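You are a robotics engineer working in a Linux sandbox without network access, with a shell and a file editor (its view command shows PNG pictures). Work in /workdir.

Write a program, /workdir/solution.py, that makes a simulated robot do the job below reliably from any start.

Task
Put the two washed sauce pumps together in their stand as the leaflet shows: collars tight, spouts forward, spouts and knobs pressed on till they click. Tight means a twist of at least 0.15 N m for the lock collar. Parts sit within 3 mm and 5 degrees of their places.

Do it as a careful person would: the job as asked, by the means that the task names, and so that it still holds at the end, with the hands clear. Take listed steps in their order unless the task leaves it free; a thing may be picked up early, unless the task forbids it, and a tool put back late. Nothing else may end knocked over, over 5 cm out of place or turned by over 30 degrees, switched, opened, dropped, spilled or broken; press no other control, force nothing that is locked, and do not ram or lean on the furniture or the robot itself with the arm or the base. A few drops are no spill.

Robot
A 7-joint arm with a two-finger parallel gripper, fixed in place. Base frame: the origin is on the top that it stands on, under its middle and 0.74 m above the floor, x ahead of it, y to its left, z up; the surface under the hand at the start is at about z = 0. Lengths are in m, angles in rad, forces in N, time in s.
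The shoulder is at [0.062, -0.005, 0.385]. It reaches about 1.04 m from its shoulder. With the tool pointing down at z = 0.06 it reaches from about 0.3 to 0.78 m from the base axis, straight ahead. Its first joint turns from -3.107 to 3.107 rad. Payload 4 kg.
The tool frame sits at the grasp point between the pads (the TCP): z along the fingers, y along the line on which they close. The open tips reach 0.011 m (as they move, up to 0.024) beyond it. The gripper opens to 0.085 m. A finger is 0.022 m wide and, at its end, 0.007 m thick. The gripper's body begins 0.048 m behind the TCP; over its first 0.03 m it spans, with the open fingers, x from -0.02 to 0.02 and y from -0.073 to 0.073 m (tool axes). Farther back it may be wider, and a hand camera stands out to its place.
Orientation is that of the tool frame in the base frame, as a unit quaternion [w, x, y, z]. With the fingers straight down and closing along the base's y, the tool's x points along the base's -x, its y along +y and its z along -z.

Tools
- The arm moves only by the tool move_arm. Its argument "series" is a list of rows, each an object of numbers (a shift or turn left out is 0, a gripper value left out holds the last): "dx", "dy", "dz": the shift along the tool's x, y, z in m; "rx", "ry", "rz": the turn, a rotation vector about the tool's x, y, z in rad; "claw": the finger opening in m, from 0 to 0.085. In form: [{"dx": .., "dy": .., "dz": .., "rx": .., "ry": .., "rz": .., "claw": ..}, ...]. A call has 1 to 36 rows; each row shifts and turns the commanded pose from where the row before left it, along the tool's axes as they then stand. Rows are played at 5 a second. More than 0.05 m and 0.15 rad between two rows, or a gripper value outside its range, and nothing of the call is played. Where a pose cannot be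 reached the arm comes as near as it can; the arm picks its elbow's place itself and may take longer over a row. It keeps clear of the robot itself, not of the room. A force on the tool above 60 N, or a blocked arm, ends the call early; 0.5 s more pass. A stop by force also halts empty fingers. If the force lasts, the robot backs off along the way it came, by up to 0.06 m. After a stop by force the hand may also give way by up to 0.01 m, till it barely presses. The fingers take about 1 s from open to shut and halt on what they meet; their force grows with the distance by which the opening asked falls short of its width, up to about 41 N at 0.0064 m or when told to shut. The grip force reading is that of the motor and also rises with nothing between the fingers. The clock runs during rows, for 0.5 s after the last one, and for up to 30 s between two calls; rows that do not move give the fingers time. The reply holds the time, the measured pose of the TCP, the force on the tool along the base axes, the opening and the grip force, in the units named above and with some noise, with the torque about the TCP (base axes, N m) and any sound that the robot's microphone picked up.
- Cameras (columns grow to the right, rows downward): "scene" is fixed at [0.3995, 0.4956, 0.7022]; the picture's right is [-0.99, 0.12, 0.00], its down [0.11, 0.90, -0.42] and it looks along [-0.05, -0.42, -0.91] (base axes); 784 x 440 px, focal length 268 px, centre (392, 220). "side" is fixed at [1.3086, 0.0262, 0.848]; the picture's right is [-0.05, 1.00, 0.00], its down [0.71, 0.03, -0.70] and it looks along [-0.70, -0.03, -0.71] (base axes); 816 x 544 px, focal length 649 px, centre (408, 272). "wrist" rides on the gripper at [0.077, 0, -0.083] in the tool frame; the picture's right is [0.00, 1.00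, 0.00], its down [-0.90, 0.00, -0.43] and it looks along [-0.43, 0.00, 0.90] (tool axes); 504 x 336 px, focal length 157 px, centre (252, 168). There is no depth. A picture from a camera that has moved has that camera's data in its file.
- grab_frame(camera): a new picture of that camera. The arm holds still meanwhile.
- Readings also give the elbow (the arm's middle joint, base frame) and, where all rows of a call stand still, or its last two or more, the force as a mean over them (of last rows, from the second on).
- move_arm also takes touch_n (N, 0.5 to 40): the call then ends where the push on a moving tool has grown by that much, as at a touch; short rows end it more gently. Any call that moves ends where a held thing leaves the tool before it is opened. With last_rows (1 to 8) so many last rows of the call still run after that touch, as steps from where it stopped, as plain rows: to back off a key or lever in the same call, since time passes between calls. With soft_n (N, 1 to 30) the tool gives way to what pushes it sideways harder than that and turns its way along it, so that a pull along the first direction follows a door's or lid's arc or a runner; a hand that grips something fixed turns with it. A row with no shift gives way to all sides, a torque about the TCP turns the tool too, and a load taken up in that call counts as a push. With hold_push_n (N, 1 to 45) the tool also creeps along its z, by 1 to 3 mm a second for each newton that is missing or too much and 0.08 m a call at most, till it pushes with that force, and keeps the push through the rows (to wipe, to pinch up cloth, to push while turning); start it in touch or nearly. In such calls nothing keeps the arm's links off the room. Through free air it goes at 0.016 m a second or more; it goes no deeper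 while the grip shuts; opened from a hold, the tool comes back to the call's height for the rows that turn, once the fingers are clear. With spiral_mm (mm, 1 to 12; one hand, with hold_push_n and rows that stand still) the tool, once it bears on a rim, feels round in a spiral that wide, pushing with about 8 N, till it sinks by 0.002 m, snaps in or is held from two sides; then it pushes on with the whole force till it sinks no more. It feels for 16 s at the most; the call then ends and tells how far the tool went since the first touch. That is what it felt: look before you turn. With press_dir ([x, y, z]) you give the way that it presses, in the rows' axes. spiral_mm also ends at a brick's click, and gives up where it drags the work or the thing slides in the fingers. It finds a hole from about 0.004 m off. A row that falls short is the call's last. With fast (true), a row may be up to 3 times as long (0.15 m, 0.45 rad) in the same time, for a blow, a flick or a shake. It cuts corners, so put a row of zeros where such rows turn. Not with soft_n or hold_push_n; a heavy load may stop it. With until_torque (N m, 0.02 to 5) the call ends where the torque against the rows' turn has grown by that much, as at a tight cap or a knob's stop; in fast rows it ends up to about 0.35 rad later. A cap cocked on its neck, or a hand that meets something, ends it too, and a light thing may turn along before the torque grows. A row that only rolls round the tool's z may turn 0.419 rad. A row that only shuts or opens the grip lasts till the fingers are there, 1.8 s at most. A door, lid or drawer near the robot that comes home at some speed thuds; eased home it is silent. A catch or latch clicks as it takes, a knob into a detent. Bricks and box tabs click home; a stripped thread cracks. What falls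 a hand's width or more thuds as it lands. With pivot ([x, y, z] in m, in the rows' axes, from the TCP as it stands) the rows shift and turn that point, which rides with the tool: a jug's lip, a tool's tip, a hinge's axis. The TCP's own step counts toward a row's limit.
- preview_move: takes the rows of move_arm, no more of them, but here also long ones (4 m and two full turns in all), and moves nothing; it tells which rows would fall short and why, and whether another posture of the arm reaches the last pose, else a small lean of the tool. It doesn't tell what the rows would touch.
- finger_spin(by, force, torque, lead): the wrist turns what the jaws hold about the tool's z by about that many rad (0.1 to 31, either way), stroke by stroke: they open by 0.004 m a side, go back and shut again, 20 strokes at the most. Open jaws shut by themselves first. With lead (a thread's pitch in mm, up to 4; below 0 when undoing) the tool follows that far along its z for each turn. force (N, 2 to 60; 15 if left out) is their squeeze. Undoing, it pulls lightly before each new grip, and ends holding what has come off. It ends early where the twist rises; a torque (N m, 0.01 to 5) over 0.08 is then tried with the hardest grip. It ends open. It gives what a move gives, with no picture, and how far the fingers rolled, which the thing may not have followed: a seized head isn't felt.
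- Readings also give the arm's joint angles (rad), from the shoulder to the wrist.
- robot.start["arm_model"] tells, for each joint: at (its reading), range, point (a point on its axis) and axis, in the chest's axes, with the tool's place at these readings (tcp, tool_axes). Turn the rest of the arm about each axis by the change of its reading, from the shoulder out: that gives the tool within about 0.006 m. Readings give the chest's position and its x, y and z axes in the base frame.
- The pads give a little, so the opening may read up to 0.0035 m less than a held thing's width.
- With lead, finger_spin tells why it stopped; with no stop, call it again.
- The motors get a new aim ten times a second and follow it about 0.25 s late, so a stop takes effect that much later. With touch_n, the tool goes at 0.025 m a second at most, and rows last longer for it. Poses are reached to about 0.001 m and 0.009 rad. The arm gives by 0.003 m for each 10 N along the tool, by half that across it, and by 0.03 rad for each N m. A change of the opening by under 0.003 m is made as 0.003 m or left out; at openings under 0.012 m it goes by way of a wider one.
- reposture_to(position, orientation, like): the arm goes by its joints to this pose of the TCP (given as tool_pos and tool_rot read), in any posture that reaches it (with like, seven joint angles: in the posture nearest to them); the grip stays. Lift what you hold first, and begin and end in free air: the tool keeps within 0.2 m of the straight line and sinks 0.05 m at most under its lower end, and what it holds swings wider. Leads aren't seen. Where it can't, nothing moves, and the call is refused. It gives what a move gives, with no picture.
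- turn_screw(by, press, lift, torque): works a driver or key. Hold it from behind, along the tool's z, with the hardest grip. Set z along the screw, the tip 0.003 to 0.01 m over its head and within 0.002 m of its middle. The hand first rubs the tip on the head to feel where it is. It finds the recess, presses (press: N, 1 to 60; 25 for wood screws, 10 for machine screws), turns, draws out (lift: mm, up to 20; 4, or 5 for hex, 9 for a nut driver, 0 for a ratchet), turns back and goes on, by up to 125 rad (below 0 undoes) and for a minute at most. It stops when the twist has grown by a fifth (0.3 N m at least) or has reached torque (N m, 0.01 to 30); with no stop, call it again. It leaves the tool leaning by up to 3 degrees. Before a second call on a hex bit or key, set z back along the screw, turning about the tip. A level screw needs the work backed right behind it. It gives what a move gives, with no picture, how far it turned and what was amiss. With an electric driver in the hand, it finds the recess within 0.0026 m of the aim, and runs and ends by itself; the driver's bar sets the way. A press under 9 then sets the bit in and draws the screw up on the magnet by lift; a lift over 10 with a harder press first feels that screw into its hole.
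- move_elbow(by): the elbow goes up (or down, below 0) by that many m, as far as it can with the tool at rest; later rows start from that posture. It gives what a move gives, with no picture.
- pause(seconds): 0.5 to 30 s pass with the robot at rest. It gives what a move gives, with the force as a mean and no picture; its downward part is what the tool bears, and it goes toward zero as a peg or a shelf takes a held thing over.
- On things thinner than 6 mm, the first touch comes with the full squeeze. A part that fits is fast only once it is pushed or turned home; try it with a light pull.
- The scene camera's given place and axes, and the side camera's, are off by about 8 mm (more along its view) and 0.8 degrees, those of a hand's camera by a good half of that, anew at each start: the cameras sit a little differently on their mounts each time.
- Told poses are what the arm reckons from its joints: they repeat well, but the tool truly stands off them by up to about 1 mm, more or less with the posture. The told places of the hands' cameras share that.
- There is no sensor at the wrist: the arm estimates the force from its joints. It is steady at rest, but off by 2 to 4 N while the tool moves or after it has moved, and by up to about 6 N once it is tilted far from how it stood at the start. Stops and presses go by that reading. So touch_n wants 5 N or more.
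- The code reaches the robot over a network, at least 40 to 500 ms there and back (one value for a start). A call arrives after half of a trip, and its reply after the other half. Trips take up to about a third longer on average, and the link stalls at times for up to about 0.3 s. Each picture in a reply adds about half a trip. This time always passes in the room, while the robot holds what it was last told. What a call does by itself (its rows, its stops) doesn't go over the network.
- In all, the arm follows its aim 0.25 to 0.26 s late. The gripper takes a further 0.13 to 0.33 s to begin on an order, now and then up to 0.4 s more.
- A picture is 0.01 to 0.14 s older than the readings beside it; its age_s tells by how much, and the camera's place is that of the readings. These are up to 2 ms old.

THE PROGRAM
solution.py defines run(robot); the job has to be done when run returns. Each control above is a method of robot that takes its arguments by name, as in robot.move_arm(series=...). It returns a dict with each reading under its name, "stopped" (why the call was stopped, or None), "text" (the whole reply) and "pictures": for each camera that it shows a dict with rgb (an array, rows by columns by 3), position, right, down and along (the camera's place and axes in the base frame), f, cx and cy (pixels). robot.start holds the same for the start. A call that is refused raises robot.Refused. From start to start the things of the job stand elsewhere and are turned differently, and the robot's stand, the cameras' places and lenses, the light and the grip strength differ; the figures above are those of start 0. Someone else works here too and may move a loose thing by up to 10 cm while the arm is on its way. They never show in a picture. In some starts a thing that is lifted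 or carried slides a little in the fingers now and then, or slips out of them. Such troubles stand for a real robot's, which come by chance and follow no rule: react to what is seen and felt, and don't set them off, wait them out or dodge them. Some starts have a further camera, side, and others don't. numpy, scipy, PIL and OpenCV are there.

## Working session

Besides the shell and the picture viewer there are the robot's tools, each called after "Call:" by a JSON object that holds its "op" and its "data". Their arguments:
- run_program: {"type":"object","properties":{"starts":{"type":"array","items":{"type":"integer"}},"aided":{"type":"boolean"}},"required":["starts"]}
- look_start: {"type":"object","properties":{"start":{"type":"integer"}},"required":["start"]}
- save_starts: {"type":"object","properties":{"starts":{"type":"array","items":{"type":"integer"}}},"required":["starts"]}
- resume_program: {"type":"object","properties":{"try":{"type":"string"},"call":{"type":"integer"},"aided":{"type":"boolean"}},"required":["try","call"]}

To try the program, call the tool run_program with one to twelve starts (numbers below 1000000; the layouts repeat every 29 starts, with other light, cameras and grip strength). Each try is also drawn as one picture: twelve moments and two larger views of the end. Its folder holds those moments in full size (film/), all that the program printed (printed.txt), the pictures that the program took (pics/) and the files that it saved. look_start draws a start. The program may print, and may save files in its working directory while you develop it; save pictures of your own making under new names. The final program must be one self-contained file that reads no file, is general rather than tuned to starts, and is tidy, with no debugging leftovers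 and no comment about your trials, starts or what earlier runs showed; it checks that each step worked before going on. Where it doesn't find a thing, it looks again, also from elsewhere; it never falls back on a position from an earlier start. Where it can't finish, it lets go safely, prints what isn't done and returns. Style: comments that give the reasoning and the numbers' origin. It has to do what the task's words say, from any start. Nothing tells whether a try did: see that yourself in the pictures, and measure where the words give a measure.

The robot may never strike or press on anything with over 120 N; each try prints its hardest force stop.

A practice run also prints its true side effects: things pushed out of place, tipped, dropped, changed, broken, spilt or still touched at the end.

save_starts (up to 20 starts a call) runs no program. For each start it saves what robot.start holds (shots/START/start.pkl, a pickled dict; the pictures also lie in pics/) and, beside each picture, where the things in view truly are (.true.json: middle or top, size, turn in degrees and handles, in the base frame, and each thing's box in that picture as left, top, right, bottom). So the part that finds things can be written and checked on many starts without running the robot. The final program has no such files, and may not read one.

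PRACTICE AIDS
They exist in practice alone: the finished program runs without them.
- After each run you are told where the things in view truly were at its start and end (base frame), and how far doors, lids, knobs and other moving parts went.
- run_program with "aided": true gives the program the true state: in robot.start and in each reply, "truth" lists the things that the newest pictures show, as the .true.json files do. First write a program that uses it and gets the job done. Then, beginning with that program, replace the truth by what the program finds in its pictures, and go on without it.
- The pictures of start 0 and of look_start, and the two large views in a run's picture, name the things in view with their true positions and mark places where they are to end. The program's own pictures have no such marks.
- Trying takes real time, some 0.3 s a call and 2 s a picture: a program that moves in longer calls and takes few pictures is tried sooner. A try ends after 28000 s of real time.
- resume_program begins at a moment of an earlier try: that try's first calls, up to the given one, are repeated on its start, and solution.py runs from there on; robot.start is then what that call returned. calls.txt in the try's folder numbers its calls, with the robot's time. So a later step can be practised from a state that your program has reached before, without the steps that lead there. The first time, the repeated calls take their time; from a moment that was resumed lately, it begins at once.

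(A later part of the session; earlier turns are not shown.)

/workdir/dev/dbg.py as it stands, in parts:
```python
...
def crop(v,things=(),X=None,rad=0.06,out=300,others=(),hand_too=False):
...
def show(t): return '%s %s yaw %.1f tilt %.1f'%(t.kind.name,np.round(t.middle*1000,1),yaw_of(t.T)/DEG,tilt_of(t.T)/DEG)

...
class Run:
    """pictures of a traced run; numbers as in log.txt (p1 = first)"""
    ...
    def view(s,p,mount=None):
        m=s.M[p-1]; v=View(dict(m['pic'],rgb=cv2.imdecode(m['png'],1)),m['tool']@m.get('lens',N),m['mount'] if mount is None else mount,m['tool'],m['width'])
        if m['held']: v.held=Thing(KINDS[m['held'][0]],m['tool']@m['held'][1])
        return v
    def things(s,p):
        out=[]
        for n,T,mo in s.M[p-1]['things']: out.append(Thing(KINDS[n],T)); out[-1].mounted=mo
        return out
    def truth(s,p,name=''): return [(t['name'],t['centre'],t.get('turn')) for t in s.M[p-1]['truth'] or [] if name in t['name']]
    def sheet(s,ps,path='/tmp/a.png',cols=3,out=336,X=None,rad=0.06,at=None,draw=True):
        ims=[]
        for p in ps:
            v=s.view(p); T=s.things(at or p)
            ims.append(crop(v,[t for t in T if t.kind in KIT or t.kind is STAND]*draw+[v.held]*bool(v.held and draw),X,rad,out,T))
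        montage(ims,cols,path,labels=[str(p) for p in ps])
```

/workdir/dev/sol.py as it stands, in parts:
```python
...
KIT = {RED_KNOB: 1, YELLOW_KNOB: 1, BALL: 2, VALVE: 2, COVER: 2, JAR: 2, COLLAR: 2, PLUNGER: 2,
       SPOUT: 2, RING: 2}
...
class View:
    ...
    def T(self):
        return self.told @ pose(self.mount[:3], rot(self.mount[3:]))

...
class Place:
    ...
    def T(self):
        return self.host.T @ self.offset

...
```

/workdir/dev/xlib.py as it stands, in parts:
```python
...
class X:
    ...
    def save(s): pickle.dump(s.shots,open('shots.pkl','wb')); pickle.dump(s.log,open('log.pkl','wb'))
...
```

```bash
cd /workdir && cat src/j_handle.py
```

```text
# ---------------------------------------------------------------------------
# Finding a part again, taking it and setting it down.
# ---------------------------------------------------------------------------

def look_twice(room, point, distance, target=None):
    """Two near pictures from different directions, which tell heights too."""
    views = [room.look_at(point, distance, target=target)]
    with contextlib.suppress(Trouble):
        views.append(room.look_at(point, distance, unlike=views, target=target))
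    return views


def find_near(room, kind, point, views, reach, left_out=None, hints=()):
    """A thing of that kind within reach of a point, on the table or on a pump's plate, or None."""
    frame = room.of(STAND)[0].T
    centre = apply(inv(frame), point)[:2]
    sweep = Sweep(views, frame, centre - reach, centre + reach, 2 * MM)
    hints = [left_out.T] if left_out else hints
    grounds = [MAT_TOP / 2]
    if kind.radius < 60 * MM and any(t.mounted and norm(t.middle - point) < 0.2 for t in room.of(COVER)):
        grounds.insert(0 if point[2] > 0.1 and left_out else 1, PLATE_TOP)
    # Unless one may have fallen, the usual ways to rest are tried first.
    for fallen, ground in itertools.product((False, True)[kind in room.lost:], grounds):
        for thing in find_parts(sweep, room.others(left_out), {kind: 1}, fallen, ground, hints):
            return thing
    return None


MOUTH = np.array([(x, y, 108) for x in range(-42, 43, 6) for y in range(-20, 21, 5)]) * MM
# On a wall, the grey values stray from a smooth shading by up to 5 %; in a mouth by 10 to 40 %.
OPEN = 0.07


def openness(T, views, others):
    """How unevenly lit the face is that a jar's pose has for the mouth; None if it isn't in sight."""
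    P, found = apply(T, MOUTH), []
    for view in views:
        shown = view.shows(P, others)
        if shown.mean() > 0.7 and unit(view.T[:3, 3] - P.mean(0)) @ T[:3, 2] > 0.4:
            grey, at = view.at(view.image, view.project(P[shown])[None])[0].mean(1), MOUTH[shown, :2]
            smooth = np.c_[np.ones(len(at)), at, at ** 2]
            found.append(np.std(grey - smooth @ np.linalg.lstsq(smooth, grey, rcond=None)[0]) / grey.mean())
    return max(found, default=None)


def find_mouth(room, jar):
    """A jar is as long as it is high, so its outline doesn't tell which of four faces is open.
    If it is none of those that can be seen, then it is one of the others."""
    others, rated = room.others(jar), []
    poses = [turned(JAR, jar.T, rot(k * np.pi / 2 * jar.T[:3, 1])) for k in range(4)]
    for T in sorted(poses, key=tilt_of):
        if tilt_of(T) < 135 * DEG and openness(T, jar.views, others) is None:
            with contextlib.suppress(Trouble):
                jar.views.append(room.look_at(apply(T, MOUTH).mean(0), 0.2, EZ + T[:3, 2], target=jar))
        rated.append((openness(T, jar.views, others) or OPEN, T))
        if tilt_of(T) < 45 * DEG and rated[-1][0] >= OPEN:
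            break
    jar.T = max(rated, key=lambda face: face[0])[1]
    if jar.T is not poses[0]:
        fit(jar, jar.views, others, spread(3, 3, 2, 2), COARSE)


def inspect(room, thing):
    """Measure a loose thing from near by. Someone may have moved it, or one of its neighbours,
    by up to 0.1 m; it is then found again or given up as lost."""
    def rating(sighting):
        return belief(sighting, views, room.others(thing)) if sighting else 0

    for _ in range(3):
        point = thing.middle
        views = look_twice(room, point, 0.15 + 0.9 * thing.kind.radius, thing)
        seen = find_near(room, thing.kind, point, views, 0.025, thing)
        # Where it was moved along itself, some of its edges still fit at the old place.
        if rating(seen) < believed(thing.kind) + 0.12:
            farther = find_near(room, thing.kind, point, views, 0.14, thing)
            seen = farther if rating(farther) > rating(seen) + 0.08 else seen
        if seen is None:
            room.lose(thing)
            raise Trouble(f'the {thing.kind.name} is no longer where it was')
        thing.T, thing.level, thing.views = seen.T, seen.level, views
        for other in room.others(thing):
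            if other.kind in KIT and not other.mounted and norm(other.middle - point) < 0.22:
                edges, share = support(other, views, room.others())
                if share > 0.7 and edges < 0.15:
                    other.T = (find_near(room, other.kind, other.middle, views, 0.14, other) or other).T
        if norm(thing.middle - point) < 0.04:
            break
    if thing.kind is JAR:
        find_mouth(room, thing)


def hunt(room, kind, hints):
    """Look for a missing part: round the place where one was lost, then over the whole bench.
    hints are poses that it may have dropped into."""
    count = len(room.of(kind))
    if kind in room.lost:
        point = room.lost[kind] * (1, 1, 0)
        views = []
        for wish in (EZ, EZ + 0.7 * EY, EZ - 0.7 * EY, EZ + 0.7 * EX):
            with contextlib.suppress(Trouble):
                views.append(room.look_at(point, 0.3, room.of(STAND)[0].T[:3, :3] @ wish, views))
        thing = views and find_near(room, kind, point, views, 0.22, hints=hints)
        if thing:
            room.things.append(thing)
            return
    for distance in (0.3, 0.39):
        frame = room.of(STAND)[0].T
        search_bench(room, frame, look_over(room, frame, distance), True)
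        if len(room.of(kind)) > count:
            return
    raise Missing(f'no {kind.name} was found')


def reach_for(room, choices):
    """Go to just before the first of these plans' grips that the arm can get to."""
    if abs(room.arm.angles[4]) > 2:
        room.untangle()
    for plan in itertools.islice(choices, 12):
        way = room.way_to(backed(plan.tool, BACK_OFF), plan.opening)
        if way and room.arm.can_follow(way + [plan.tool, shifted(plan.tool, EZ * LIFT)]):
            room.go(way, plan.opening)
            return plan
    return None


def back_off(room, opening):
    """Open the fingers, and draw the hand back along its axis."""
    room.arm.jaws(opening)
    room.arm.follow([backed(room.arm.T, BACK_OFF)], stride=0.02)


def close_on(room, tool, width):
    """Go the last stretch to a grip, wary of a touch, and shut the fingers on that width."""
    arm = room.arm
    # The force reading wanders by 4 N in motion, so 11 N is a sure touch.
    touched = arm.feel(tool, 11)
    if not touched:
        arm.settle(tool)
        opening = arm.width
        arm.jaws(0)
        if abs(arm.width - width) < 3.5 * MM and arm.width > MM:
            return
        arm.jaws(opening)
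    arm.follow([backed(tool, BACK_OFF)], stride=0.02)
    raise Trouble('the hand met something on its way in' if touched else 'the fingers missed the part')


def take(room, thing, plan, lift=LIFT):
    """From just before the grip: check the part once more, grip it and lift it."""
    arm, others = room.arm, room.others(thing)
    view = room.snap()
    thing.T = plan.part
    fit(thing, thing.views + [view] * 2, others, spread(2, 0.1, 0.1, 3) if thing.level else spread(2, 1, 2, 3))
    edges, share = support(thing, [view], others)
    if (share > 0.4 and edges < 0.18) or gap(thing.T, plan.part)[0] > 6 * MM:
        raise Trouble(f'the {thing.kind.name} was moved')
    close_on(room, thing.T @ inv(plan.part) @ plan.tool, plan.hold[2])
    room.held, room.hold, room.origin = thing, plan.hold, arm.T
    arm.clicked = thing.cramped = False
    room.in_hand = between_pads(inv(arm.T) @ thing.T, plan.hold)
    arm.follow([shifted(arm.T, EZ * lift)], stride=0.02)


def between_pads(T, hold):
    """A part's pose in the tool frame, once the pads have drawn its hold into their middle plane."""
    a, b = apply(T, hold[:2])
    middle, way = (a + b) / 2, unit(b - a)
    return pose(middle * (1, 0, 1), between(way, unit(way * (1, 0, 1)))) @ pose(-middle) @ T


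def measure_in_hand(room, view):
    """The part can only have slid along the pads and turned between them."""
    kind, others, axes = room.held.kind, room.others(), view.tool[:3, :3]
    # A small part hardly shows its lean, and has no weight to speak of that would swing it.
    swing = (3 if kind.radius > 35 * MM else 0.5) * DEG
    doubt = np.array([1.2 * MM, 0.3 * MM, 0.5 * MM, 0.5 * DEG, swing, 0.5 * DEG])
    if room.hold[3] is None and kind.turns:
        # Held by a round section, it may also have turned about that.
        doubt[3:] = np.maximum(doubt[3:], 5 * DEG * np.abs(room.in_hand[:3, 2]))
    start, grip = view.held.T, view.tool @ up(tip_reach(room.hold[2]) - 8 * MM)
    fits = []
    for slide, angle in itertools.product((0, 4 * MM, 9 * MM), (0, 9 * DEG, -9 * DEG)):
        view.held.T = shifted(grip @ turn(EY, angle) @ inv(grip) @ start, -EZ * slide)
        loose = (2.5 if slide else 1, 1, 4 if slide else 1, 1, 4 * DEG / swing if angle else 1, 1)
        fit(view.held, [view], others, doubt * loose, COARSE, axes)
        # A looser fit always looks a little better; a slide, and more so a swing, has to be plain.
        fits.append((support(view.held, [view], others)[0] - 0.05 * bool(slide) - 0.1 * bool(angle), view.held.T))
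    room.in_hand = between_pads(inv(view.tool) @ max(fits, key=lambda fit: fit[0])[1], room.hold)
    view.held.T = room.held.T = view.tool @ room.in_hand


def aiming_pose(room, place):
    """The tool's pose over a place; a little aside, if the camera then sees the mouth past the part."""
    over = shifted(place.T, EZ * (place.entry + HOVER)) @ inv(room.in_hand)
    mouth = apply(place.T, [(x * MM, y * MM, place.entry) for x in (-9, 9) for y in (-9, 9)])
    obstacles, away = room.obstacles(), unit(over[:3, 0] * (-1, -1, 0))
    for aside in (0, 10, 20, 30) if place.play else ():
        T = shifted(over, away * aside * MM)
        back = inv(T @ room.in_hand)
        if (not room.held.kind.hides(apply(back, mouth), apply(back @ T, LENS)).any()
                and np.isfinite(strain(T)) and obstacles.hand_room(T, room.arm.width, room.load()) > 8 * MM):
            return T
    return over


def take_aim(room, place):
    """From above a place, measure the part and its host in one picture, so that the errors of
    camera and arm cancel. Gives the tool's poses where the two first meet and at the end."""
    view = room.snap()
    measure_in_hand(room, view)
    goal = place.T
    if place.play:
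        host = Thing(place.host.kind, place.host.T)
        fit(host, [view], room.others(place.host), spread(1.2, 0.4, 0.1, 0.7))
        goal = host.T @ place.offset
    mouth = shifted(goal, EZ * place.entry)
    if place.guide:
        rod = Thing(place.guide.kind, goal @ inv(place.T) @ place.guide.T)
        fit(rod, [view], room.others(place.guide), spread(0.5, 0.1, 0.4, 1))
        mouth[:2, 3] = apply(rod.T, EZ * rod.kind.points[:, 2].max())[:2]
    return mouth @ inv(room.in_hand), goal @ inv(room.in_hand)


# After a touch the hand gives way by up to 2 mm; the lowest rim stands 8 mm above its seat.
SEATED = 4.2 * MM


def work_in(room, place, mouth, seat):
    """Lower the part to its seat. Where it stands on a rim, feel round for the way in: first
    along the camera's line of sight, where the aim is least sure. Gives how far it is still up."""
    arm = room.arm

    def on_line(height, aside):
        T = blend(seat, mouth, np.clip((height - seat[2, 3]) / max(place.entry, MM), 0, 1))
        T[2, 3] = height
        return shifted(T, aside)

    def sink(height, aside):
        arm.settle(on_line(height, aside))
        arm.feel(on_line(seat[2, 3] - place.beyond, aside), 7)
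        return arm.T[2, 3]

    if place.shallow:
        # Touch the rim on purpose first. No error in height can then pass for being in.
        aside = unit(mouth[:3, 1] * (1, 1, 0)) * 3.5 * MM
        arm.follow([on_line(mouth[2, 3] + 7 * MM, aside)], stride=0.02)
        error = sink(mouth[2, 3] + 7 * MM, aside) - mouth[2, 3]
        if error > -4.5 * MM:
            mouth, seat = shifted(mouth, EZ * error), shifted(seat, EZ * error)
        arm.follow([on_line(mouth[2, 3] + 3 * MM, aside)])
    else:
        arm.follow([shifted(mouth, EZ * 3 * MM)], stride=0.02)
    sight = unit((arm.T[:3, :3] @ -LENS) * (1, 1, 0))
    pattern = [rot(angle * DEG * EZ) @ sight * ring * 1.2 * place.play for ring, angle in (
        (1, 0), (1, 180), (1, 90), (1, 270), (1.5, 45), (1.5, 225), (1.5, 135), (1.5, 315), (2, 0), (2, 180))]
    centre, steps = np.zeros(3), list(pattern)
    height = sink(mouth[2, 3] + 3 * MM, centre)
    while place.play and height > seat[2, 3] + SEATED and steps:
        aside = centre + steps.pop(0)
        arm.play([shifted(arm.T, EZ * 2.5 * MM)])
        reached = sink(height + 2.5 * MM, aside)
        if reached < height - SEATED:
            centre, height, steps = aside, reached, list(pattern)
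    return arm.T[2, 3] - seat[2, 3]


def let_go(room, opening):
    thing, room.held = room.held, None
    thing.T = room.arm.T @ room.in_hand
    back_off(room, opening)


# Push fits take up to 45 N. The robot stops by itself at 60 N.
PUSHES = (32, 45, 52)


def push_home(room):
    """Push the held part into its seat. A valve is only snug, and doesn't click. The pads hold
    a spout's tube up to about 35 N; for more, their tips are first let down onto its cup."""
    arm, kind = room.arm, room.held.kind
    if kind is VALVE:
        arm.press([18])
    if kind is SPOUT:
        arm.press(PUSHES[:1])
    if kind is SPOUT and not arm.clicked:
        room.held.T = arm.T @ room.in_hand
        arm.jaws(room.hold[2] + 4 * MM)
        arm.feel(shifted(arm.T, -EZ * 20 * MM), 7)
        room.in_hand = inv(arm.T) @ room.held.T
        arm.jaws(0)
        arm.press(PUSHES[1:])


def set_down(room, place, opening, for_good=False):
    """Carry the held part to a place and set it down there, to wait or for good."""
    arm, kind = room.arm, room.held.kind
    for _ in range(3):
        room.travel(aiming_pose(room, place))
        mouth, seat = take_aim(room, place)
        if gap(arm.T, mouth)[1] > 2 * DEG:
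            # The part hangs askew. Set it straight, and measure again from there.
            arm.follow([aiming_pose(room, place)])
            mouth, seat = take_aim(room, place)
        if abs(arm.width - room.hold[2]) > 4 * MM:
            raise Slipped('the fingers no longer hold the part')
        if norm((arm.T - mouth)[:2, 3]) > 6 * MM:
            arm.follow([shifted(mouth, EZ * (HOVER - 10 * MM))], stride=0.02)
        short = work_in(room, place, mouth, seat)
        # A part that is well on its rod can't fall off, and finds the rest of the way when let go.
        if short < SEATED or not place.play or (place.guide and short < place.entry - 35 * MM):
            if for_good:
                push_home(room)
            let_go(room, opening)
            return
        arm.follow([shifted(arm.T, EZ * (place.entry + HOVER - short))], stride=0.02)
    raise Trouble(f'the {kind.name} would not go in')


def put_aside(room):
    """Free the hand safely: set the part back where it was taken."""
    arm = room.arm
    # It may be part way into a bore or onto a rod, and has to come straight up out of that.
    for _ in range(4):
        if room.obstacles().hand_room(arm.T, arm.width, room.load()) < 10 * MM and arm.T[2, 3] < 0.3:
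            arm.follow([shifted(arm.T, EZ * 0.03)], stride=0.02)
    room.travel(shifted(room.origin, EZ * LIFT))
    arm.feel(shifted(room.origin, -EZ * 2 * MM), 7)
    let_go(room, min(room.hold[2] + 12 * MM, 0.085))


def move_aside(room, thing, rests):
    """Lay a loose thing on one of these rests; whether there was a grip for that."""
    inspect(room, thing)
    plan = reach_for(room, sure_plans(room, thing, rests))
    if plan:
        take(room, thing, plan)
        set_down(room, plan.place, plan.release)
    return bool(plan)


def easiest_lift(room, thing, things):
    """What it would cost to lay a thing aside if these were the things on the bench."""
    then = copy.copy(room)
    then.things = things
    return next((plan.cost for plan in plans(then, thing, all_rests(then, thing))), np.inf)


def slanting_pinches(room, jar):
    """Grips on a jar as if it stood a little turned, to which the open fingers can get as it is."""
    itself, rests = Obstacles([jar]), open_places(room, jar, UPRIGHT)
    for angle in (20, -20, 12, -12, 28, -28):
        start = turned(JAR, jar.T, rot(angle * DEG * EZ))
        for plan in itertools.islice(plans(room, jar, rests, start=start), 25):
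            opening = min(plan.hold[2] + 27 * MM, 0.085)
            if all(itself.hand_room(backed(plan.tool, back), opening) > MM for back in np.linspace(0, BACK_OFF, 6)):
                yield dataclasses.replace(plan, opening=opening)


def turn_jar(room, jar):
    """A jar may stand so far off that the hand can't line up with any wall. The flat pads then
    pinch one at a slant, which turns the jar to suit. Whether there was a grip for that."""
    plan = reach_for(room, slanting_pinches(room, jar))
    if plan:
        close_on(room, plan.tool, plan.hold[2])
        back_off(room, plan.opening)
        jar.T = plan.part
    return bool(plan)


def make_room(room, thing):
    """Move away the loose neighbour that is most in the way of the hand. Where that would not
    help, allow the grips for a cramped spot."""
    def helps(*gone):
        return np.isfinite(easiest_lift(room, thing, room.others(*gone)))

    near = [t for t in room.others(thing) if t.kind in KIT and not t.mounted and distance_between(t, thing) < 0.12]
    if near and helps(*near):
        for other in sorted(near, key=lambda t: (not helps(t), distance_between(t, thing) - t.middle[2] / 2)):
            rests = []
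            for rest in all_rests(room, other):
                clear = distance_between(Thing(other.kind, rest.T), thing)
                if clear > distance_between(other, thing) + 0.02:
                    rests.append(dataclasses.replace(rest, onward=60 * max(0.12 - clear, 0)))
            if move_aside(room, other, rests):
                return
    if thing.cramped and not (thing.kind is JAR and turn_jar(room, thing)):
        raise Trouble(f'no grip on the {thing.kind.name} was found')
    thing.cramped = True
```

```bash
cd /workdir && cat src/k_job.py
```

```text
# ---------------------------------------------------------------------------
# The job, in the leaflet's order.
# ---------------------------------------------------------------------------

# How each part sits, in mm in the frame of the cover: x, the height of its foot, from how far
# above that it can touch what is there already, its play to each side, and from how far up it
# finds its seat by itself.
FITTINGS = {
    JAR: (0, -18, 44, 2.5, 0),
    COVER: (0, 0, 90, 1.5, 0),
    # No finger fits into the bore: the ball is let go in its mouth, and runs down to its seat.
    BALL: (NECK, 108, 2, 3.0, 0),
    PLUNGER: (NECK, 28, 82, 0.8, 0),
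    COLLAR: (NECK, 101, 64, 1.2, 0),
    RING: (NECK, 115, 50, 0.8, 2.5),
    RED_KNOB: (NECK, 157, 8, 0.8, 0),
    YELLOW_KNOB: (NECK, 157, 8, 0.8, 0),
    VALVE: (NIPPLE, 94, 9, 1.0, 0),
    SPOUT: (NIPPLE, 95, 21, 0.8, 0),
}
ON_THE_ROD = (COLLAR, RING, RED_KNOB, YELLOW_KNOB)
# The collar goes down by this much on its thread, whose pitch is 2.5 mm.
THREAD = 4 * MM


class Pump:
    """One bay of the stand, and the parts that are mounted in it."""

    def __init__(self, room, stand, y, knob):
        self.room, self.stand, self.knob = room, stand, knob
        self.bay = flat(0, y, 8 * MM)
        self.parts, self.offsets = {}, {}

    def place(self, kind):
        x, z, entry, play, slack = np.array(FITTINGS[kind]) * MM
        if kind is JAR:
            return Place(self.stand, self.bay, entry, play)
        if kind is COVER:
            jar = self.parts[JAR]
            forward = np.pi * (jar.T[:3, 0] @ self.stand.T[:3, 0] < 0)
            return Place(jar, flat(0, 0, -FITTINGS[JAR][1] * MM, forward), entry, play)
        return Place(self.parts[COVER], flat(x, 0, z), entry, play, slack, 4 * MM * (kind is not BALL),
                     self.parts[PLUNGER] if kind in ON_THE_ROD else None, kind is SPOUT)

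    def measure(self):
        """Look at the pump after it was touched, which may have shifted it in its bay."""
        room = self.room
        views = [room.snap()]
        point = apply(self.stand.T @ self.bay, EZ * 0.12)
        with contextlib.suppress(Trouble):
            views.append(room.look_at(point, 0.19, self.stand.T[:3, :3] @ (EZ + 0.5 * EX), views,
                                      self.parts.get(COVER)))
        if COVER in self.parts:
            fit(self.parts[COVER], views, room.others(), spread(3, 0.5, 0.2, 3), COARSE)
        for kind, offset in self.offsets.items():
            self.parts[kind].T = self.parts[COVER].T @ offset
        if PLUNGER in self.parts:
            fit(self.parts[PLUNGER], views, room.others(), spread(0.4, 0.3, 0.7, 1))
        return views

    def accept(self, thing, offset=None):
        """Count a part as mounted; from now on it goes with the cover."""
        offset = self.seat_of(thing) if offset is None else offset
        thing.mounted, self.parts[thing.kind] = True, thing
        if thing.kind is COVER:
            self.offsets[JAR] = inv(offset)
        elif thing.kind is not JAR:
            self.offsets[thing.kind] = offset
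            thing.T = self.parts[COVER].T @ offset

    def seat_of(self, thing):
        """Where a mounted thing sits in its host's frame; a spout may still point aside."""
        place = self.place(thing.kind)
        return place.offset @ turn(EZ, yaw_of(inv(place.T) @ thing.T) * (thing.kind is SPOUT))

    def sits(self, thing):
        """Whether a thing's pose is that of its place. Small parts show their lean poorly, but
        can't lean much without standing high. A loose spout hangs by up to 8 degrees."""
        kind = thing.kind
        distance, angle = apart(thing, self.place(kind).host.T @ self.seat_of(thing))
        allowed = 11 * DEG if kind is SPOUT else max(4 * DEG, 4 * MM / kind.radius)
        return distance < 5 * MM and (angle if kind.turns else tilt_of(thing.T)) < allowed

    def lost_within(self, kind, radius):
        """Whether a part of that kind went missing so near over its place."""
        room = self.room
        return (kind in missing_parts(room) and kind in room.lost
                and norm((room.lost[kind] - self.place(kind).T[:3, 3])[:2]) < radius)

    def choose(self, kind):
        """The loose part to take next: the nearest, or its twin after two tries in vain. One that
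        went missing is looked for first, lest it be in the way."""
        room, place = self.room, self.place(kind)
        if kind in missing_parts(room):
            try:
                hunt(room, kind, [place.T])
            except Trouble:
                if not room.loose(kind) or self.lost_within(kind, 0.05):
                    raise
        return min(room.loose(kind), key=lambda t: t.failures // 2 + norm(t.middle - place.T[:3, 3])
                   - 9 * (distance_between(t, place.host) < 5 * MM))

    def bring(self, kind):
        """Take a loose part of that kind to its place; by way of a rest if no one grip does it."""
        room, place, thing = self.room, self.place(kind), self.choose(kind)
        thing.failures += 1
        for _ in range(5):
            inspect(room, thing)
            if self.sits(thing):
                return thing
            plan = reach_for(room, self.ways(thing, place))
            if plan is None:
                make_room(room, thing)
                continue
            take(room, thing, plan)
            set_down(room, plan.place, plan.release, plan.wish is place)
            if plan.wish is place:
                return thing
            thing.failures = 0
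        raise Trouble(f'the {kind.name} could not be brought to its place')

    def ways(self, thing, place):
        """Plans that take a thing to its place, or to a rest on the way there; the easiest first."""
        room, kind = self.room, thing.kind
        yield from itertools.islice(itertools.takewhile(lambda plan: plan.cost < REGRIP + 2,
                                                        plans(room, thing, [place])), 4)
        if kind is SPOUT:
            # It may also go onto its nipple turned aside, where there is room for any grip.
            aside = [place.after(turn(EZ, angle * DEG), firm=False, beyond=0) for angle in range(-75, 76, 15)]
            ready = vacant(room, thing, peg_places(room) + aside)
        else:
            ready = open_places(room, thing, UPRIGHT)
        ready = list(leading_to(room, thing, ready, [place]))
        # Where the hand can't get at it the right way, it first has to be laid down another way.
        lying = [rest for rest in all_rests(room, thing) if tilt_of(rest.T) > DEG]
        yield from sure_plans(room, thing, [place, *ready, *leading_to(room, thing, lying, ready)])

    def mount(self, kind):
        """Put a part in its place, and see that it is there."""
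        if kind is BALL:
            # One that slipped right over the bore has most likely fallen in.
            self.check_ball(None if self.lost_within(BALL, 10 * MM) else self.bring(BALL))
        else:
            self.check(self.bring(kind))

    def check(self, thing):
        """Look whether a part sits in its place; a click has already told that of a push fit."""
        room, kind = self.room, thing.kind
        views, others = self.measure(), room.others(thing)
        thing.T, thing.views = swivelled(kind, thing.T, views, others), views
        fit(thing, views, others, spread(2, 3, 2, 3), COARSE)
        if kind is JAR:
            find_mouth(room, thing)
        clicked = room.arm.clicked and kind in (SPOUT, self.knob)
        if not clicked:
            if belief(thing, views, others) < 0.25:
                room.lose(thing)
                raise Trouble(f'the {kind.name} is not seen in its place')
            if not self.sits(thing):
                raise Trouble(f'the {kind.name} does not sit right')
        self.accept(thing, inv(self.parts[COVER].T) @ thing.T if kind is SPOUT and not clicked else None)

    def check_ball(self, ball):
        """The bore is too dark to see into. The ball is in if it isn't seen anywhere round the pump."""
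        room, point = self.room, self.place(BALL).T[:3, 3]
        room.things = room.others(ball)
        room.lost.pop(BALL, None)
        views = self.measure()
        stray = find_near(room, BALL, point, views, 0.16)
        room.things.append(stray or Thing(BALL, np.eye(4)))
        if stray:
            raise Trouble('the ball missed the bore')
        self.accept(room.things[-1], flat(NECK * MM, 0, 6 * MM))

    def come_over(self, height, opening):
        """Go to just above an upright pose on the pump's axis, with the fingers' tips at that
        height in the cover's frame; gives the pose."""
        room = self.room
        point = apply(self.parts[COVER].T, (NECK * MM, 0, height))
        tools = [pose(point, rot(spin * EZ) @ DOWN) for spin in SPINS]
        start = room.arm.chart()
        for tool in sorted(tools, key=lambda T: strain(T) + 0.3 * travel_cost(start, T))[:8]:
            way = room.way_to(backed(tool, BACK_OFF), opening)
            if way and room.arm.can_follow(way + [tool]):
                room.go(way, opening)
                return tool
        raise Trouble('the hand could not get over the pump')

    def collar_height(self, views):
        """How far the collar stands above where it is tight."""
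        collar, cover = self.parts[COLLAR], self.parts[COVER]
        fit(collar, views, self.room.others(), spread(0.5, 3, 0.5, 1), COARSE)
        return (inv(cover.T) @ collar.T)[2, 3] - FITTINGS[COLLAR][1] * MM + THREAD

    def tighten(self):
        """Screw the collar down with twice the twist that counts as tight."""
        room, arm, width = self.room, self.room.arm, COLLAR.holds[0][2]
        # The tips stay 5 mm above the collar's foot, and so clear of the nipple as they go round.
        tool = self.come_over(self.offsets[COLLAR][2, 3] + 5 * MM + tip_reach(width), width + 16 * MM)
        close_on(room, tool, width)
        for _ in range(2):
            tight = arm.spin(by=15, force=20, torque=0.35, lead=2.5)
            if arm.stop:
                break
        arm.jaws(width + 20 * MM)
        left_at = arm.T
        arm.follow([backed(arm.T, BACK_OFF + 0.01)], stride=0.02)
        high = self.collar_height(self.measure())
        self.offsets[COLLAR] = flat(NECK * MM, 0, FITTINGS[COLLAR][1] * MM - THREAD + max(high, 0) * (high > 2 * MM))
        if tight and high > 2 * MM:
            # It has jammed before its seat: back it off by a turn, to start the thread anew.
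            close_on(room, self.come_over((inv(self.parts[COVER].T) @ left_at)[2, 3], width + 16 * MM), width)
            arm.spin(by=-6, force=30, lead=-2.5)
            arm.jaws(width + 16 * MM)
            arm.follow([backed(arm.T, BACK_OFF + 0.01)], stride=0.02)
        if not tight or high > 2 * MM:
            raise Trouble('the collar is not tight on its seat')

    def centre(self):
        """Screwing and pressing drag the pump about in its bay. Slide it back to the middle."""
        room, arm, cover = self.room, self.room.arm, self.parts[COVER]
        home = Place(self.stand, self.bay @ up(-FITTINGS[JAR][1] * MM))
        for _ in range(2):
            goal = shifted(home.T, EZ * (cover.T[2, 3] - home.T[2, 3]))
            if norm((goal - cover.T)[:2, 3]) < 1.5 * MM and abs(wrap(yaw_of(goal) - yaw_of(cover.T))) < 2 * DEG:
                return
            stay = [Place(cover, np.eye(4), -HOVER, firm=True)]
            plan = reach_for(room, plans(room, cover, stay, 0, along=self.parts[JAR]))
            if plan is None:
                return
            close_on(room, plan.tool, plan.hold[2])
            motion = flat(*goal[:3, 3], yaw_of(goal)) @ inv(flat(*cover.T[:3, 3], yaw_of(cover.T)))
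            target = motion @ plan.tool
            # The jar lags by its play under the cover: go a little beyond, and come back.
            beyond = shifted(target, unit((goal - cover.T)[:3, 3]) * 0.7 * MM)
            arm.play([blend(arm.T, beyond, 0.5), beyond, beyond, target])
            arm.settle(target)
            back_off(room, plan.opening)
            cover.T = goal
            self.measure()

    def press_knob(self):
        """The knob takes more force than the pads hold by friction, so the shut tips push it."""
        arm = self.room.arm
        if not arm.clicked:
            top = self.offsets[self.knob][2, 3] + self.knob.points[:, 2].max()
            tool = self.come_over(top + tip_reach(0), 0.0)
            arm.follow([backed(tool, 8 * MM)], stride=0.02)
            arm.settle(backed(tool, 5 * MM))
            if arm.feel(backed(tool, -11 * MM), 7):
                arm.press(PUSHES)
            arm.follow([backed(tool, BACK_OFF)], stride=0.02)
        if not arm.clicked:
            raise Trouble('the knob did not click')

    def fit_spout(self):
        """The spout goes on forward and is pushed home at once, if there is a grip for that.
        Otherwise it goes on pointing aside, and is turned afterwards."""
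        def done():
            return self.room.arm.clicked and abs(yaw_of(self.offsets[SPOUT])) < 3.5 * DEG

        if SPOUT not in self.parts:
            self.mount(SPOUT)
        if not done():
            self.turn_spout()
        if not done():
            raise Trouble('the spout is not forward and clicked on')

    def turn_spout(self):
        """Take the spout by its tube and turn it forward. A loose one binds on its nipple, which
        is 7 mm high: it is lifted off that, though not off the valve, and then pushed home."""
        room, arm, spout = self.room, self.room.arm, self.parts[SPOUT]
        place = dataclasses.replace(self.place(SPOUT), entry=0 if arm.clicked else 11 * MM)
        angles, obstacles = np.linspace(yaw_of(self.offsets[SPOUT]), 0, 10), room.obstacles(spout)

        def swing(plan):
            return [up(place.entry) @ place.T @ turn(EZ, angle) @ inv(plan.part) @ plan.tool for angle in angles]

        def free(plan):
            return all(np.isfinite(strain(T)) and obstacles.hand_room(T, plan.hold[2]) > MM for T in swing(plan))

        grips = plans(room, spout, [dataclasses.replace(place, entry=-HOVER, play=0)], 0)
        plan = reach_for(room, filter(free, itertools.islice(grips, 40)))
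        if plan is None:
            raise Trouble('no grip on the spout was found')
        if arm.clicked:
            close_on(room, plan.tool, plan.hold[2])
            arm.follow(swing(plan))
            arm.settle(swing(plan)[-1])
            back_off(room, plan.release)
        else:
            del self.parts[SPOUT], self.offsets[SPOUT]
            spout.mounted = spout.level = False
            take(room, spout, plan, place.entry)
            arm.follow(swing(plan))
            if work_in(room, place, *take_aim(room, place)) < SEATED:
                push_home(room)
            let_go(room, plan.release)
        self.check(spout)

    def steps(self):
        """The leaflet's pictures 2 to 10, each as named steps."""
        def mounting(kind):
            return f'{kind.name} in place', functools.partial(self.mount, kind)

        return [[mounting(JAR)], [mounting(COVER)], [mounting(BALL)], [mounting(PLUNGER)],
                [mounting(COLLAR), ('collar tight', self.tighten), ('centred', self.centre)],
                [mounting(RING)], [mounting(self.knob), ('knob pressed on', self.press_knob)],
                [mounting(VALVE)], [('spout forward and pressed on', self.fit_spout)],
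                [('centred at the end', self.centre)]]


def clear_round_stand(room, pumps):
    """Once the pumps stand, the hand may not get at a small part right beside them. Such a part
    is laid aside while the stand is still empty."""
    stand, order = pumps[0].stand, list(FITTINGS)
    for thing in room.others():
        if thing.kind in order[2:] and distance_between(thing, stand) < 0.05:
            done = order[:order.index(thing.kind)]
            built = [Thing(kind, stand.T @ pump.bay @ flat(x * MM, 0, (z - FITTINGS[JAR][1]) * MM))
                     for pump in pumps for kind, (x, z, *_) in FITTINGS.items() if kind in done]
            later = easiest_lift(room, thing, [t for t in room.things if t.kind not in done] + built)
            # Where it would only be awkward later, that doesn't call for moving other things now.
            for _ in range(4 * (later > 3)):
                if move_aside(room, thing, all_rests(room, thing)) or np.isfinite(later):
                    break
                make_room(room, thing)


def recover(room, trouble):
    """Leave the hand empty, and out from between things."""
    arm = room.arm
    # A part that has clicked on is fast, and would lift the pump with it.
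    if room.held and not isinstance(trouble, Slipped) and not arm.clicked:
        try:
            put_aside(room)
        except Trouble as more:
            trouble = more
        if room.held and not isinstance(trouble, Slipped):
            # No way back: lower it to whatever is beneath.
            with contextlib.suppress(Trouble):
                arm.feel(shifted(arm.T, -EZ * arm.T[2, 3]), 7)
    if room.held:
        thing, room.held = room.held, None
        thing.T = arm.T @ room.in_hand
        room.lose(thing)
    if arm.shut:
        with contextlib.suppress(Trouble):
            arm.jaws(min(max(arm.width + 10 * MM, 0.02), 0.085))
    with contextlib.suppress(Trouble):
        for _ in range(4):
            if room.obstacles().hand_room(arm.T, arm.width) < 10 * MM:
                arm.follow([backed(arm.T, 0.03)], stride=0.02)
        if isinstance(trouble, Tangled):
            room.untangle()


def persevere(room, action, tries):
    """Carry out a step, and after trouble start it anew. Gives the last trouble if it never worked."""
    while True:
        try:
            action()
            return None
        except Trouble as trouble:
            recover(room, trouble)
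            # A search of the whole bench is thorough; two in vain are enough.
            tries -= 4 if isinstance(trouble, Missing) else 1
            if tries <= 0:
                return trouble
            print(f'Trying again, as {trouble}.')


def assemble(room, pumps):
    """Do each picture of the leaflet for both pumps. Gives what is left undone."""
    persevere(room, functools.partial(clear_round_stand, room, pumps), 3)
    steps = [(pump, *step) for picture in zip(*(pump.steps() for pump in pumps))
             for pump, some in zip(pumps, picture) for step in some]
    for number, (_, _, action) in enumerate(steps):
        trouble = persevere(room, action, 7)
        if trouble:
            return [f'{name} ({pump.knob.name} pump)' for pump, name, _ in steps[number:]], trouble
    return [], None


def run(robot):
    room = Room(robot)
    undone, trouble = ['all steps'], persevere(room, functools.partial(survey, room), 3)
    if trouble is None:
        stand = room.of(STAND)[0]
        undone, trouble = assemble(room, [Pump(room, stand, room.ketchup, RED_KNOB),
                                          Pump(room, stand, -room.ketchup, YELLOW_KNOB)])
    # Leave the hand open, and higher than anything on the bench.
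    with contextlib.suppress(Trouble):
        here = room.arm.chart()
        room.arm.follow(chart_line(here, at_height(here, max(here[2], 0.36))))
        room.arm.jaws(0.085)
    if undone:
        print(f'Stopped, as {trouble}. Not done: {", ".join(undone)}.')
    else:
        print('Both pumps are assembled.')
```

View /workdir/runs/041_start1001/film.png

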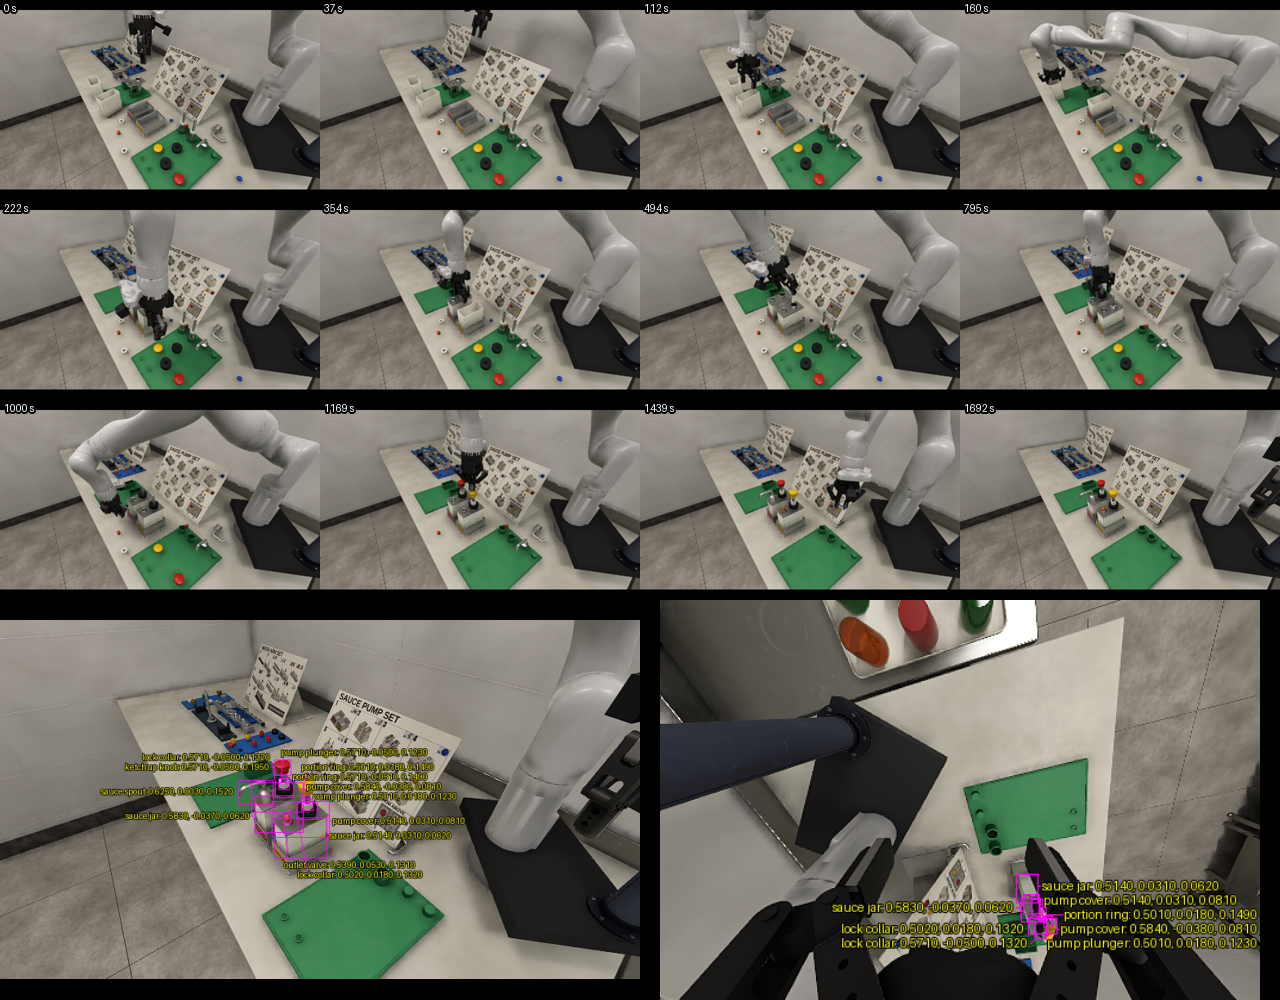

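```bash
cd /workdir && ls runs/041_start1001/film | head -20; cat > dev/t50.py <<'E'
from dbg import *
r=Run('041_start1001')
for p in range(162,212):
    t=r.truth(p,'spout')
    v=r.view(p)
    print(p,np.round(v.T[:3,3],2),[(np.round(c,3).tolist(),tu) for n,c,tu in t])
print([show(t) for t in r.things(190) if t.kind not in KIT])
E
dev/py t50.py; python3 -c "
from PIL import Image; import glob
f=sorted(glob.glob('runs/041_start1001/film/*'))[-1]; im=Image.open(f); print(f,im.size)"
```

```text
00_0s.png
01_37s.png
02_112s.png
03_160s.png
04_222s.png
05_354s.png
06_494s.png
07_795s.png
08_1000s.png
09_1169s.png
10_1439s.png
11_1692s.png
162 [ 0.22 -0.01  0.2 ] [([0.625, 0.003, 0.152], None)]
163 [0.3  0.12 0.11] [([0.625, 0.003, 0.152], None)]
164 [0.32 0.04 0.3 ] [([0.625, 0.003, 0.152], None)]
165 [0.2  0.16 0.25] [([0.625, 0.003, 0.152], None)]
166 [ 0.41 -0.1   0.24] [([0.625, 0.003, 0.152], None)]
167 [0.38 0.16 0.24] [([0.625, 0.003, 0.152], None)]
168 [0.35 0.43 0.29] [([0.625, 0.003, 0.152], None)]
169 [0.5  0.28 0.29] [([0.625, 0.003, 0.152], None)]
170 [0.65 0.13 0.29] [([0.625, 0.003, 0.152], None)]
171 [0.76 0.02 0.28] [([0.625, 0.003, 0.152], None)]
172 [ 0.85 -0.1   0.26] [([0.625, 0.003, 0.152], None)]
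173 [ 0.73 -0.44  0.3 ] [([0.625, 0.003, 0.152], None)]
174 [ 0.68 -0.29  0.29] [([0.625, 0.003, 0.152], None)]
175 [ 0.46 -0.07  0.3 ] [([0.625, 0.003, 0.152], None)]
176 [0.31 0.14 0.29] [([0.625, 0.003, 0.152], None)]
177 [0.14 0.27 0.29] [([0.625, 0.003, 0.152], None)]
178 [0.38 0.45 0.37] [([0.625, 0.003, 0.152], None)]
179 [0.53 0.3  0.37] [([0.625, 0.003, 0.152], None)]
180 [0.66 0.15 0.37] [([0.625, 0.003, 0.152], None)]
181 [0.76 0.05 0.36] [([0.625, 0.003, 0.152], None)]
182 [ 0.83 -0.06  0.34] [([0.625, 0.003, 0.152], None)]
183 [ 0.76 -0.36  0.39] [([0.625, 0.003, 0.152], None)]
184 [ 0.7  -0.3   0.37] [([0.625, 0.003, 0.152], None)]
185 [ 0.42 -0.04  0.39] [([0.625, 0.003, 0.152], None)]
186 [0.25 0.15 0.37] [([0.625, 0.003, 0.152], None)]
187 [0.1  0.3  0.37] [([0.625, 0.003, 0.152], None)]
188 [0.33 0.09 0.29] [([0.625, 0.003, 0.152], None)]
189 [0.2  0.16 0.26] [([0.625, 0.003, 0.152], None)]
190 [ 0.43 -0.05  0.25] [([0.625, 0.003, 0.152], None)]
191 [0.39 0.22 0.18] [([0.625, 0.003, 0.152], None)]
192 [0.41 0.44 0.27] [([0.625, 0.003, 0.152], None)]
193 [0.5  0.28 0.29] [([0.625, 0.003, 0.152], None)]
194 [0.65 0.13 0.29] [([0.625, 0.003, 0.152], None)]
195 [0.76 0.02 0.28] [([0.625, 0.003, 0.152], None)]
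196 [ 0.85 -0.1   0.26] [([0.625, 0.003, 0.152], None)]
197 [ 0.73 -0.44  0.3 ] [([0.625, 0.003, 0.152], None)]
198 [ 0.68 -0.29  0.29] [([0.625, 0.003, 0.152], None)]
199 [ 0.46 -0.07  0.3 ] [([0.625, 0.003, 0.152], None)]
200 [0.31 0.14 0.29] [([0.625, 0.003, 0.152], None)]
201 [0.14 0.27 0.29] [([0.625, 0.003, 0.152], None)]
202 [0.38 0.45 0.37] [([0.625, 0.003, 0.152], None)]
203 [0.53 0.3  0.37] [([0.625, 0.003, 0.152], None)]
204 [0.66 0.15 0.37] [([0.625, 0.003, 0.152], None)]
205 [0.76 0.05 0.36] [([0.625, 0.003, 0.152], None)]
206 [ 0.83 -0.06  0.34] [([0.625, 0.003, 0.152], None)]
207 [ 0.76 -0.36  0.39] [([0.625, 0.003, 0.152], None)]
208 [ 0.7  -0.3   0.37] [([0.625, 0.003, 0.152], None)]
209 [ 0.42 -0.04  0.38] [([0.625, 0.003, 0.152], None)]
210 [0.25 0.15 0.37] [([0.625, 0.003, 0.152], None)]
211 [0.1  0.3  0.37] [([0.625, 0.003, 0.152], None)]
['pedestal [  5.   50.5 350. ] yaw 0.0 tilt 0.0', 'surroundings [ 386.2 -165.8  140. ] yaw 45.0 tilt 0.0', 'stand [548.5  -3.4  26. ] yaw 45.0 tilt 0.0', 'parts mat [377.7 181.7  17.5] yaw 45.0 tilt 0.0', 'jar mat [ 746.4 -194.1   20.5] yaw 44.3 tilt 0.0', 'leaflet [ 378.4 -214.7  133.1] yaw 45.2 tilt 59.2', 'blue mat [ 803.4 -513.2   17.5] yaw 43.8 tilt 0.1']
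runs/041_start1001/film/11_1692s.png (640, 400)
```

```bash
cd /workdir && cat > dev/t50.py <<'E'
from dbg import *
r=Run('041_start1001')
r.sheet([164,165,166,167,188,189,190,191,175],cols=3,out=336,draw=False)
im=Image.open('/workdir/runs/041_start1001/film/11_1692s.png').crop((280,140,480,300)).resize((800,640),Image.BICUBIC); im.save('/tmp/b.png')
E
dev/py t50.py
```

```text
(no output)
```

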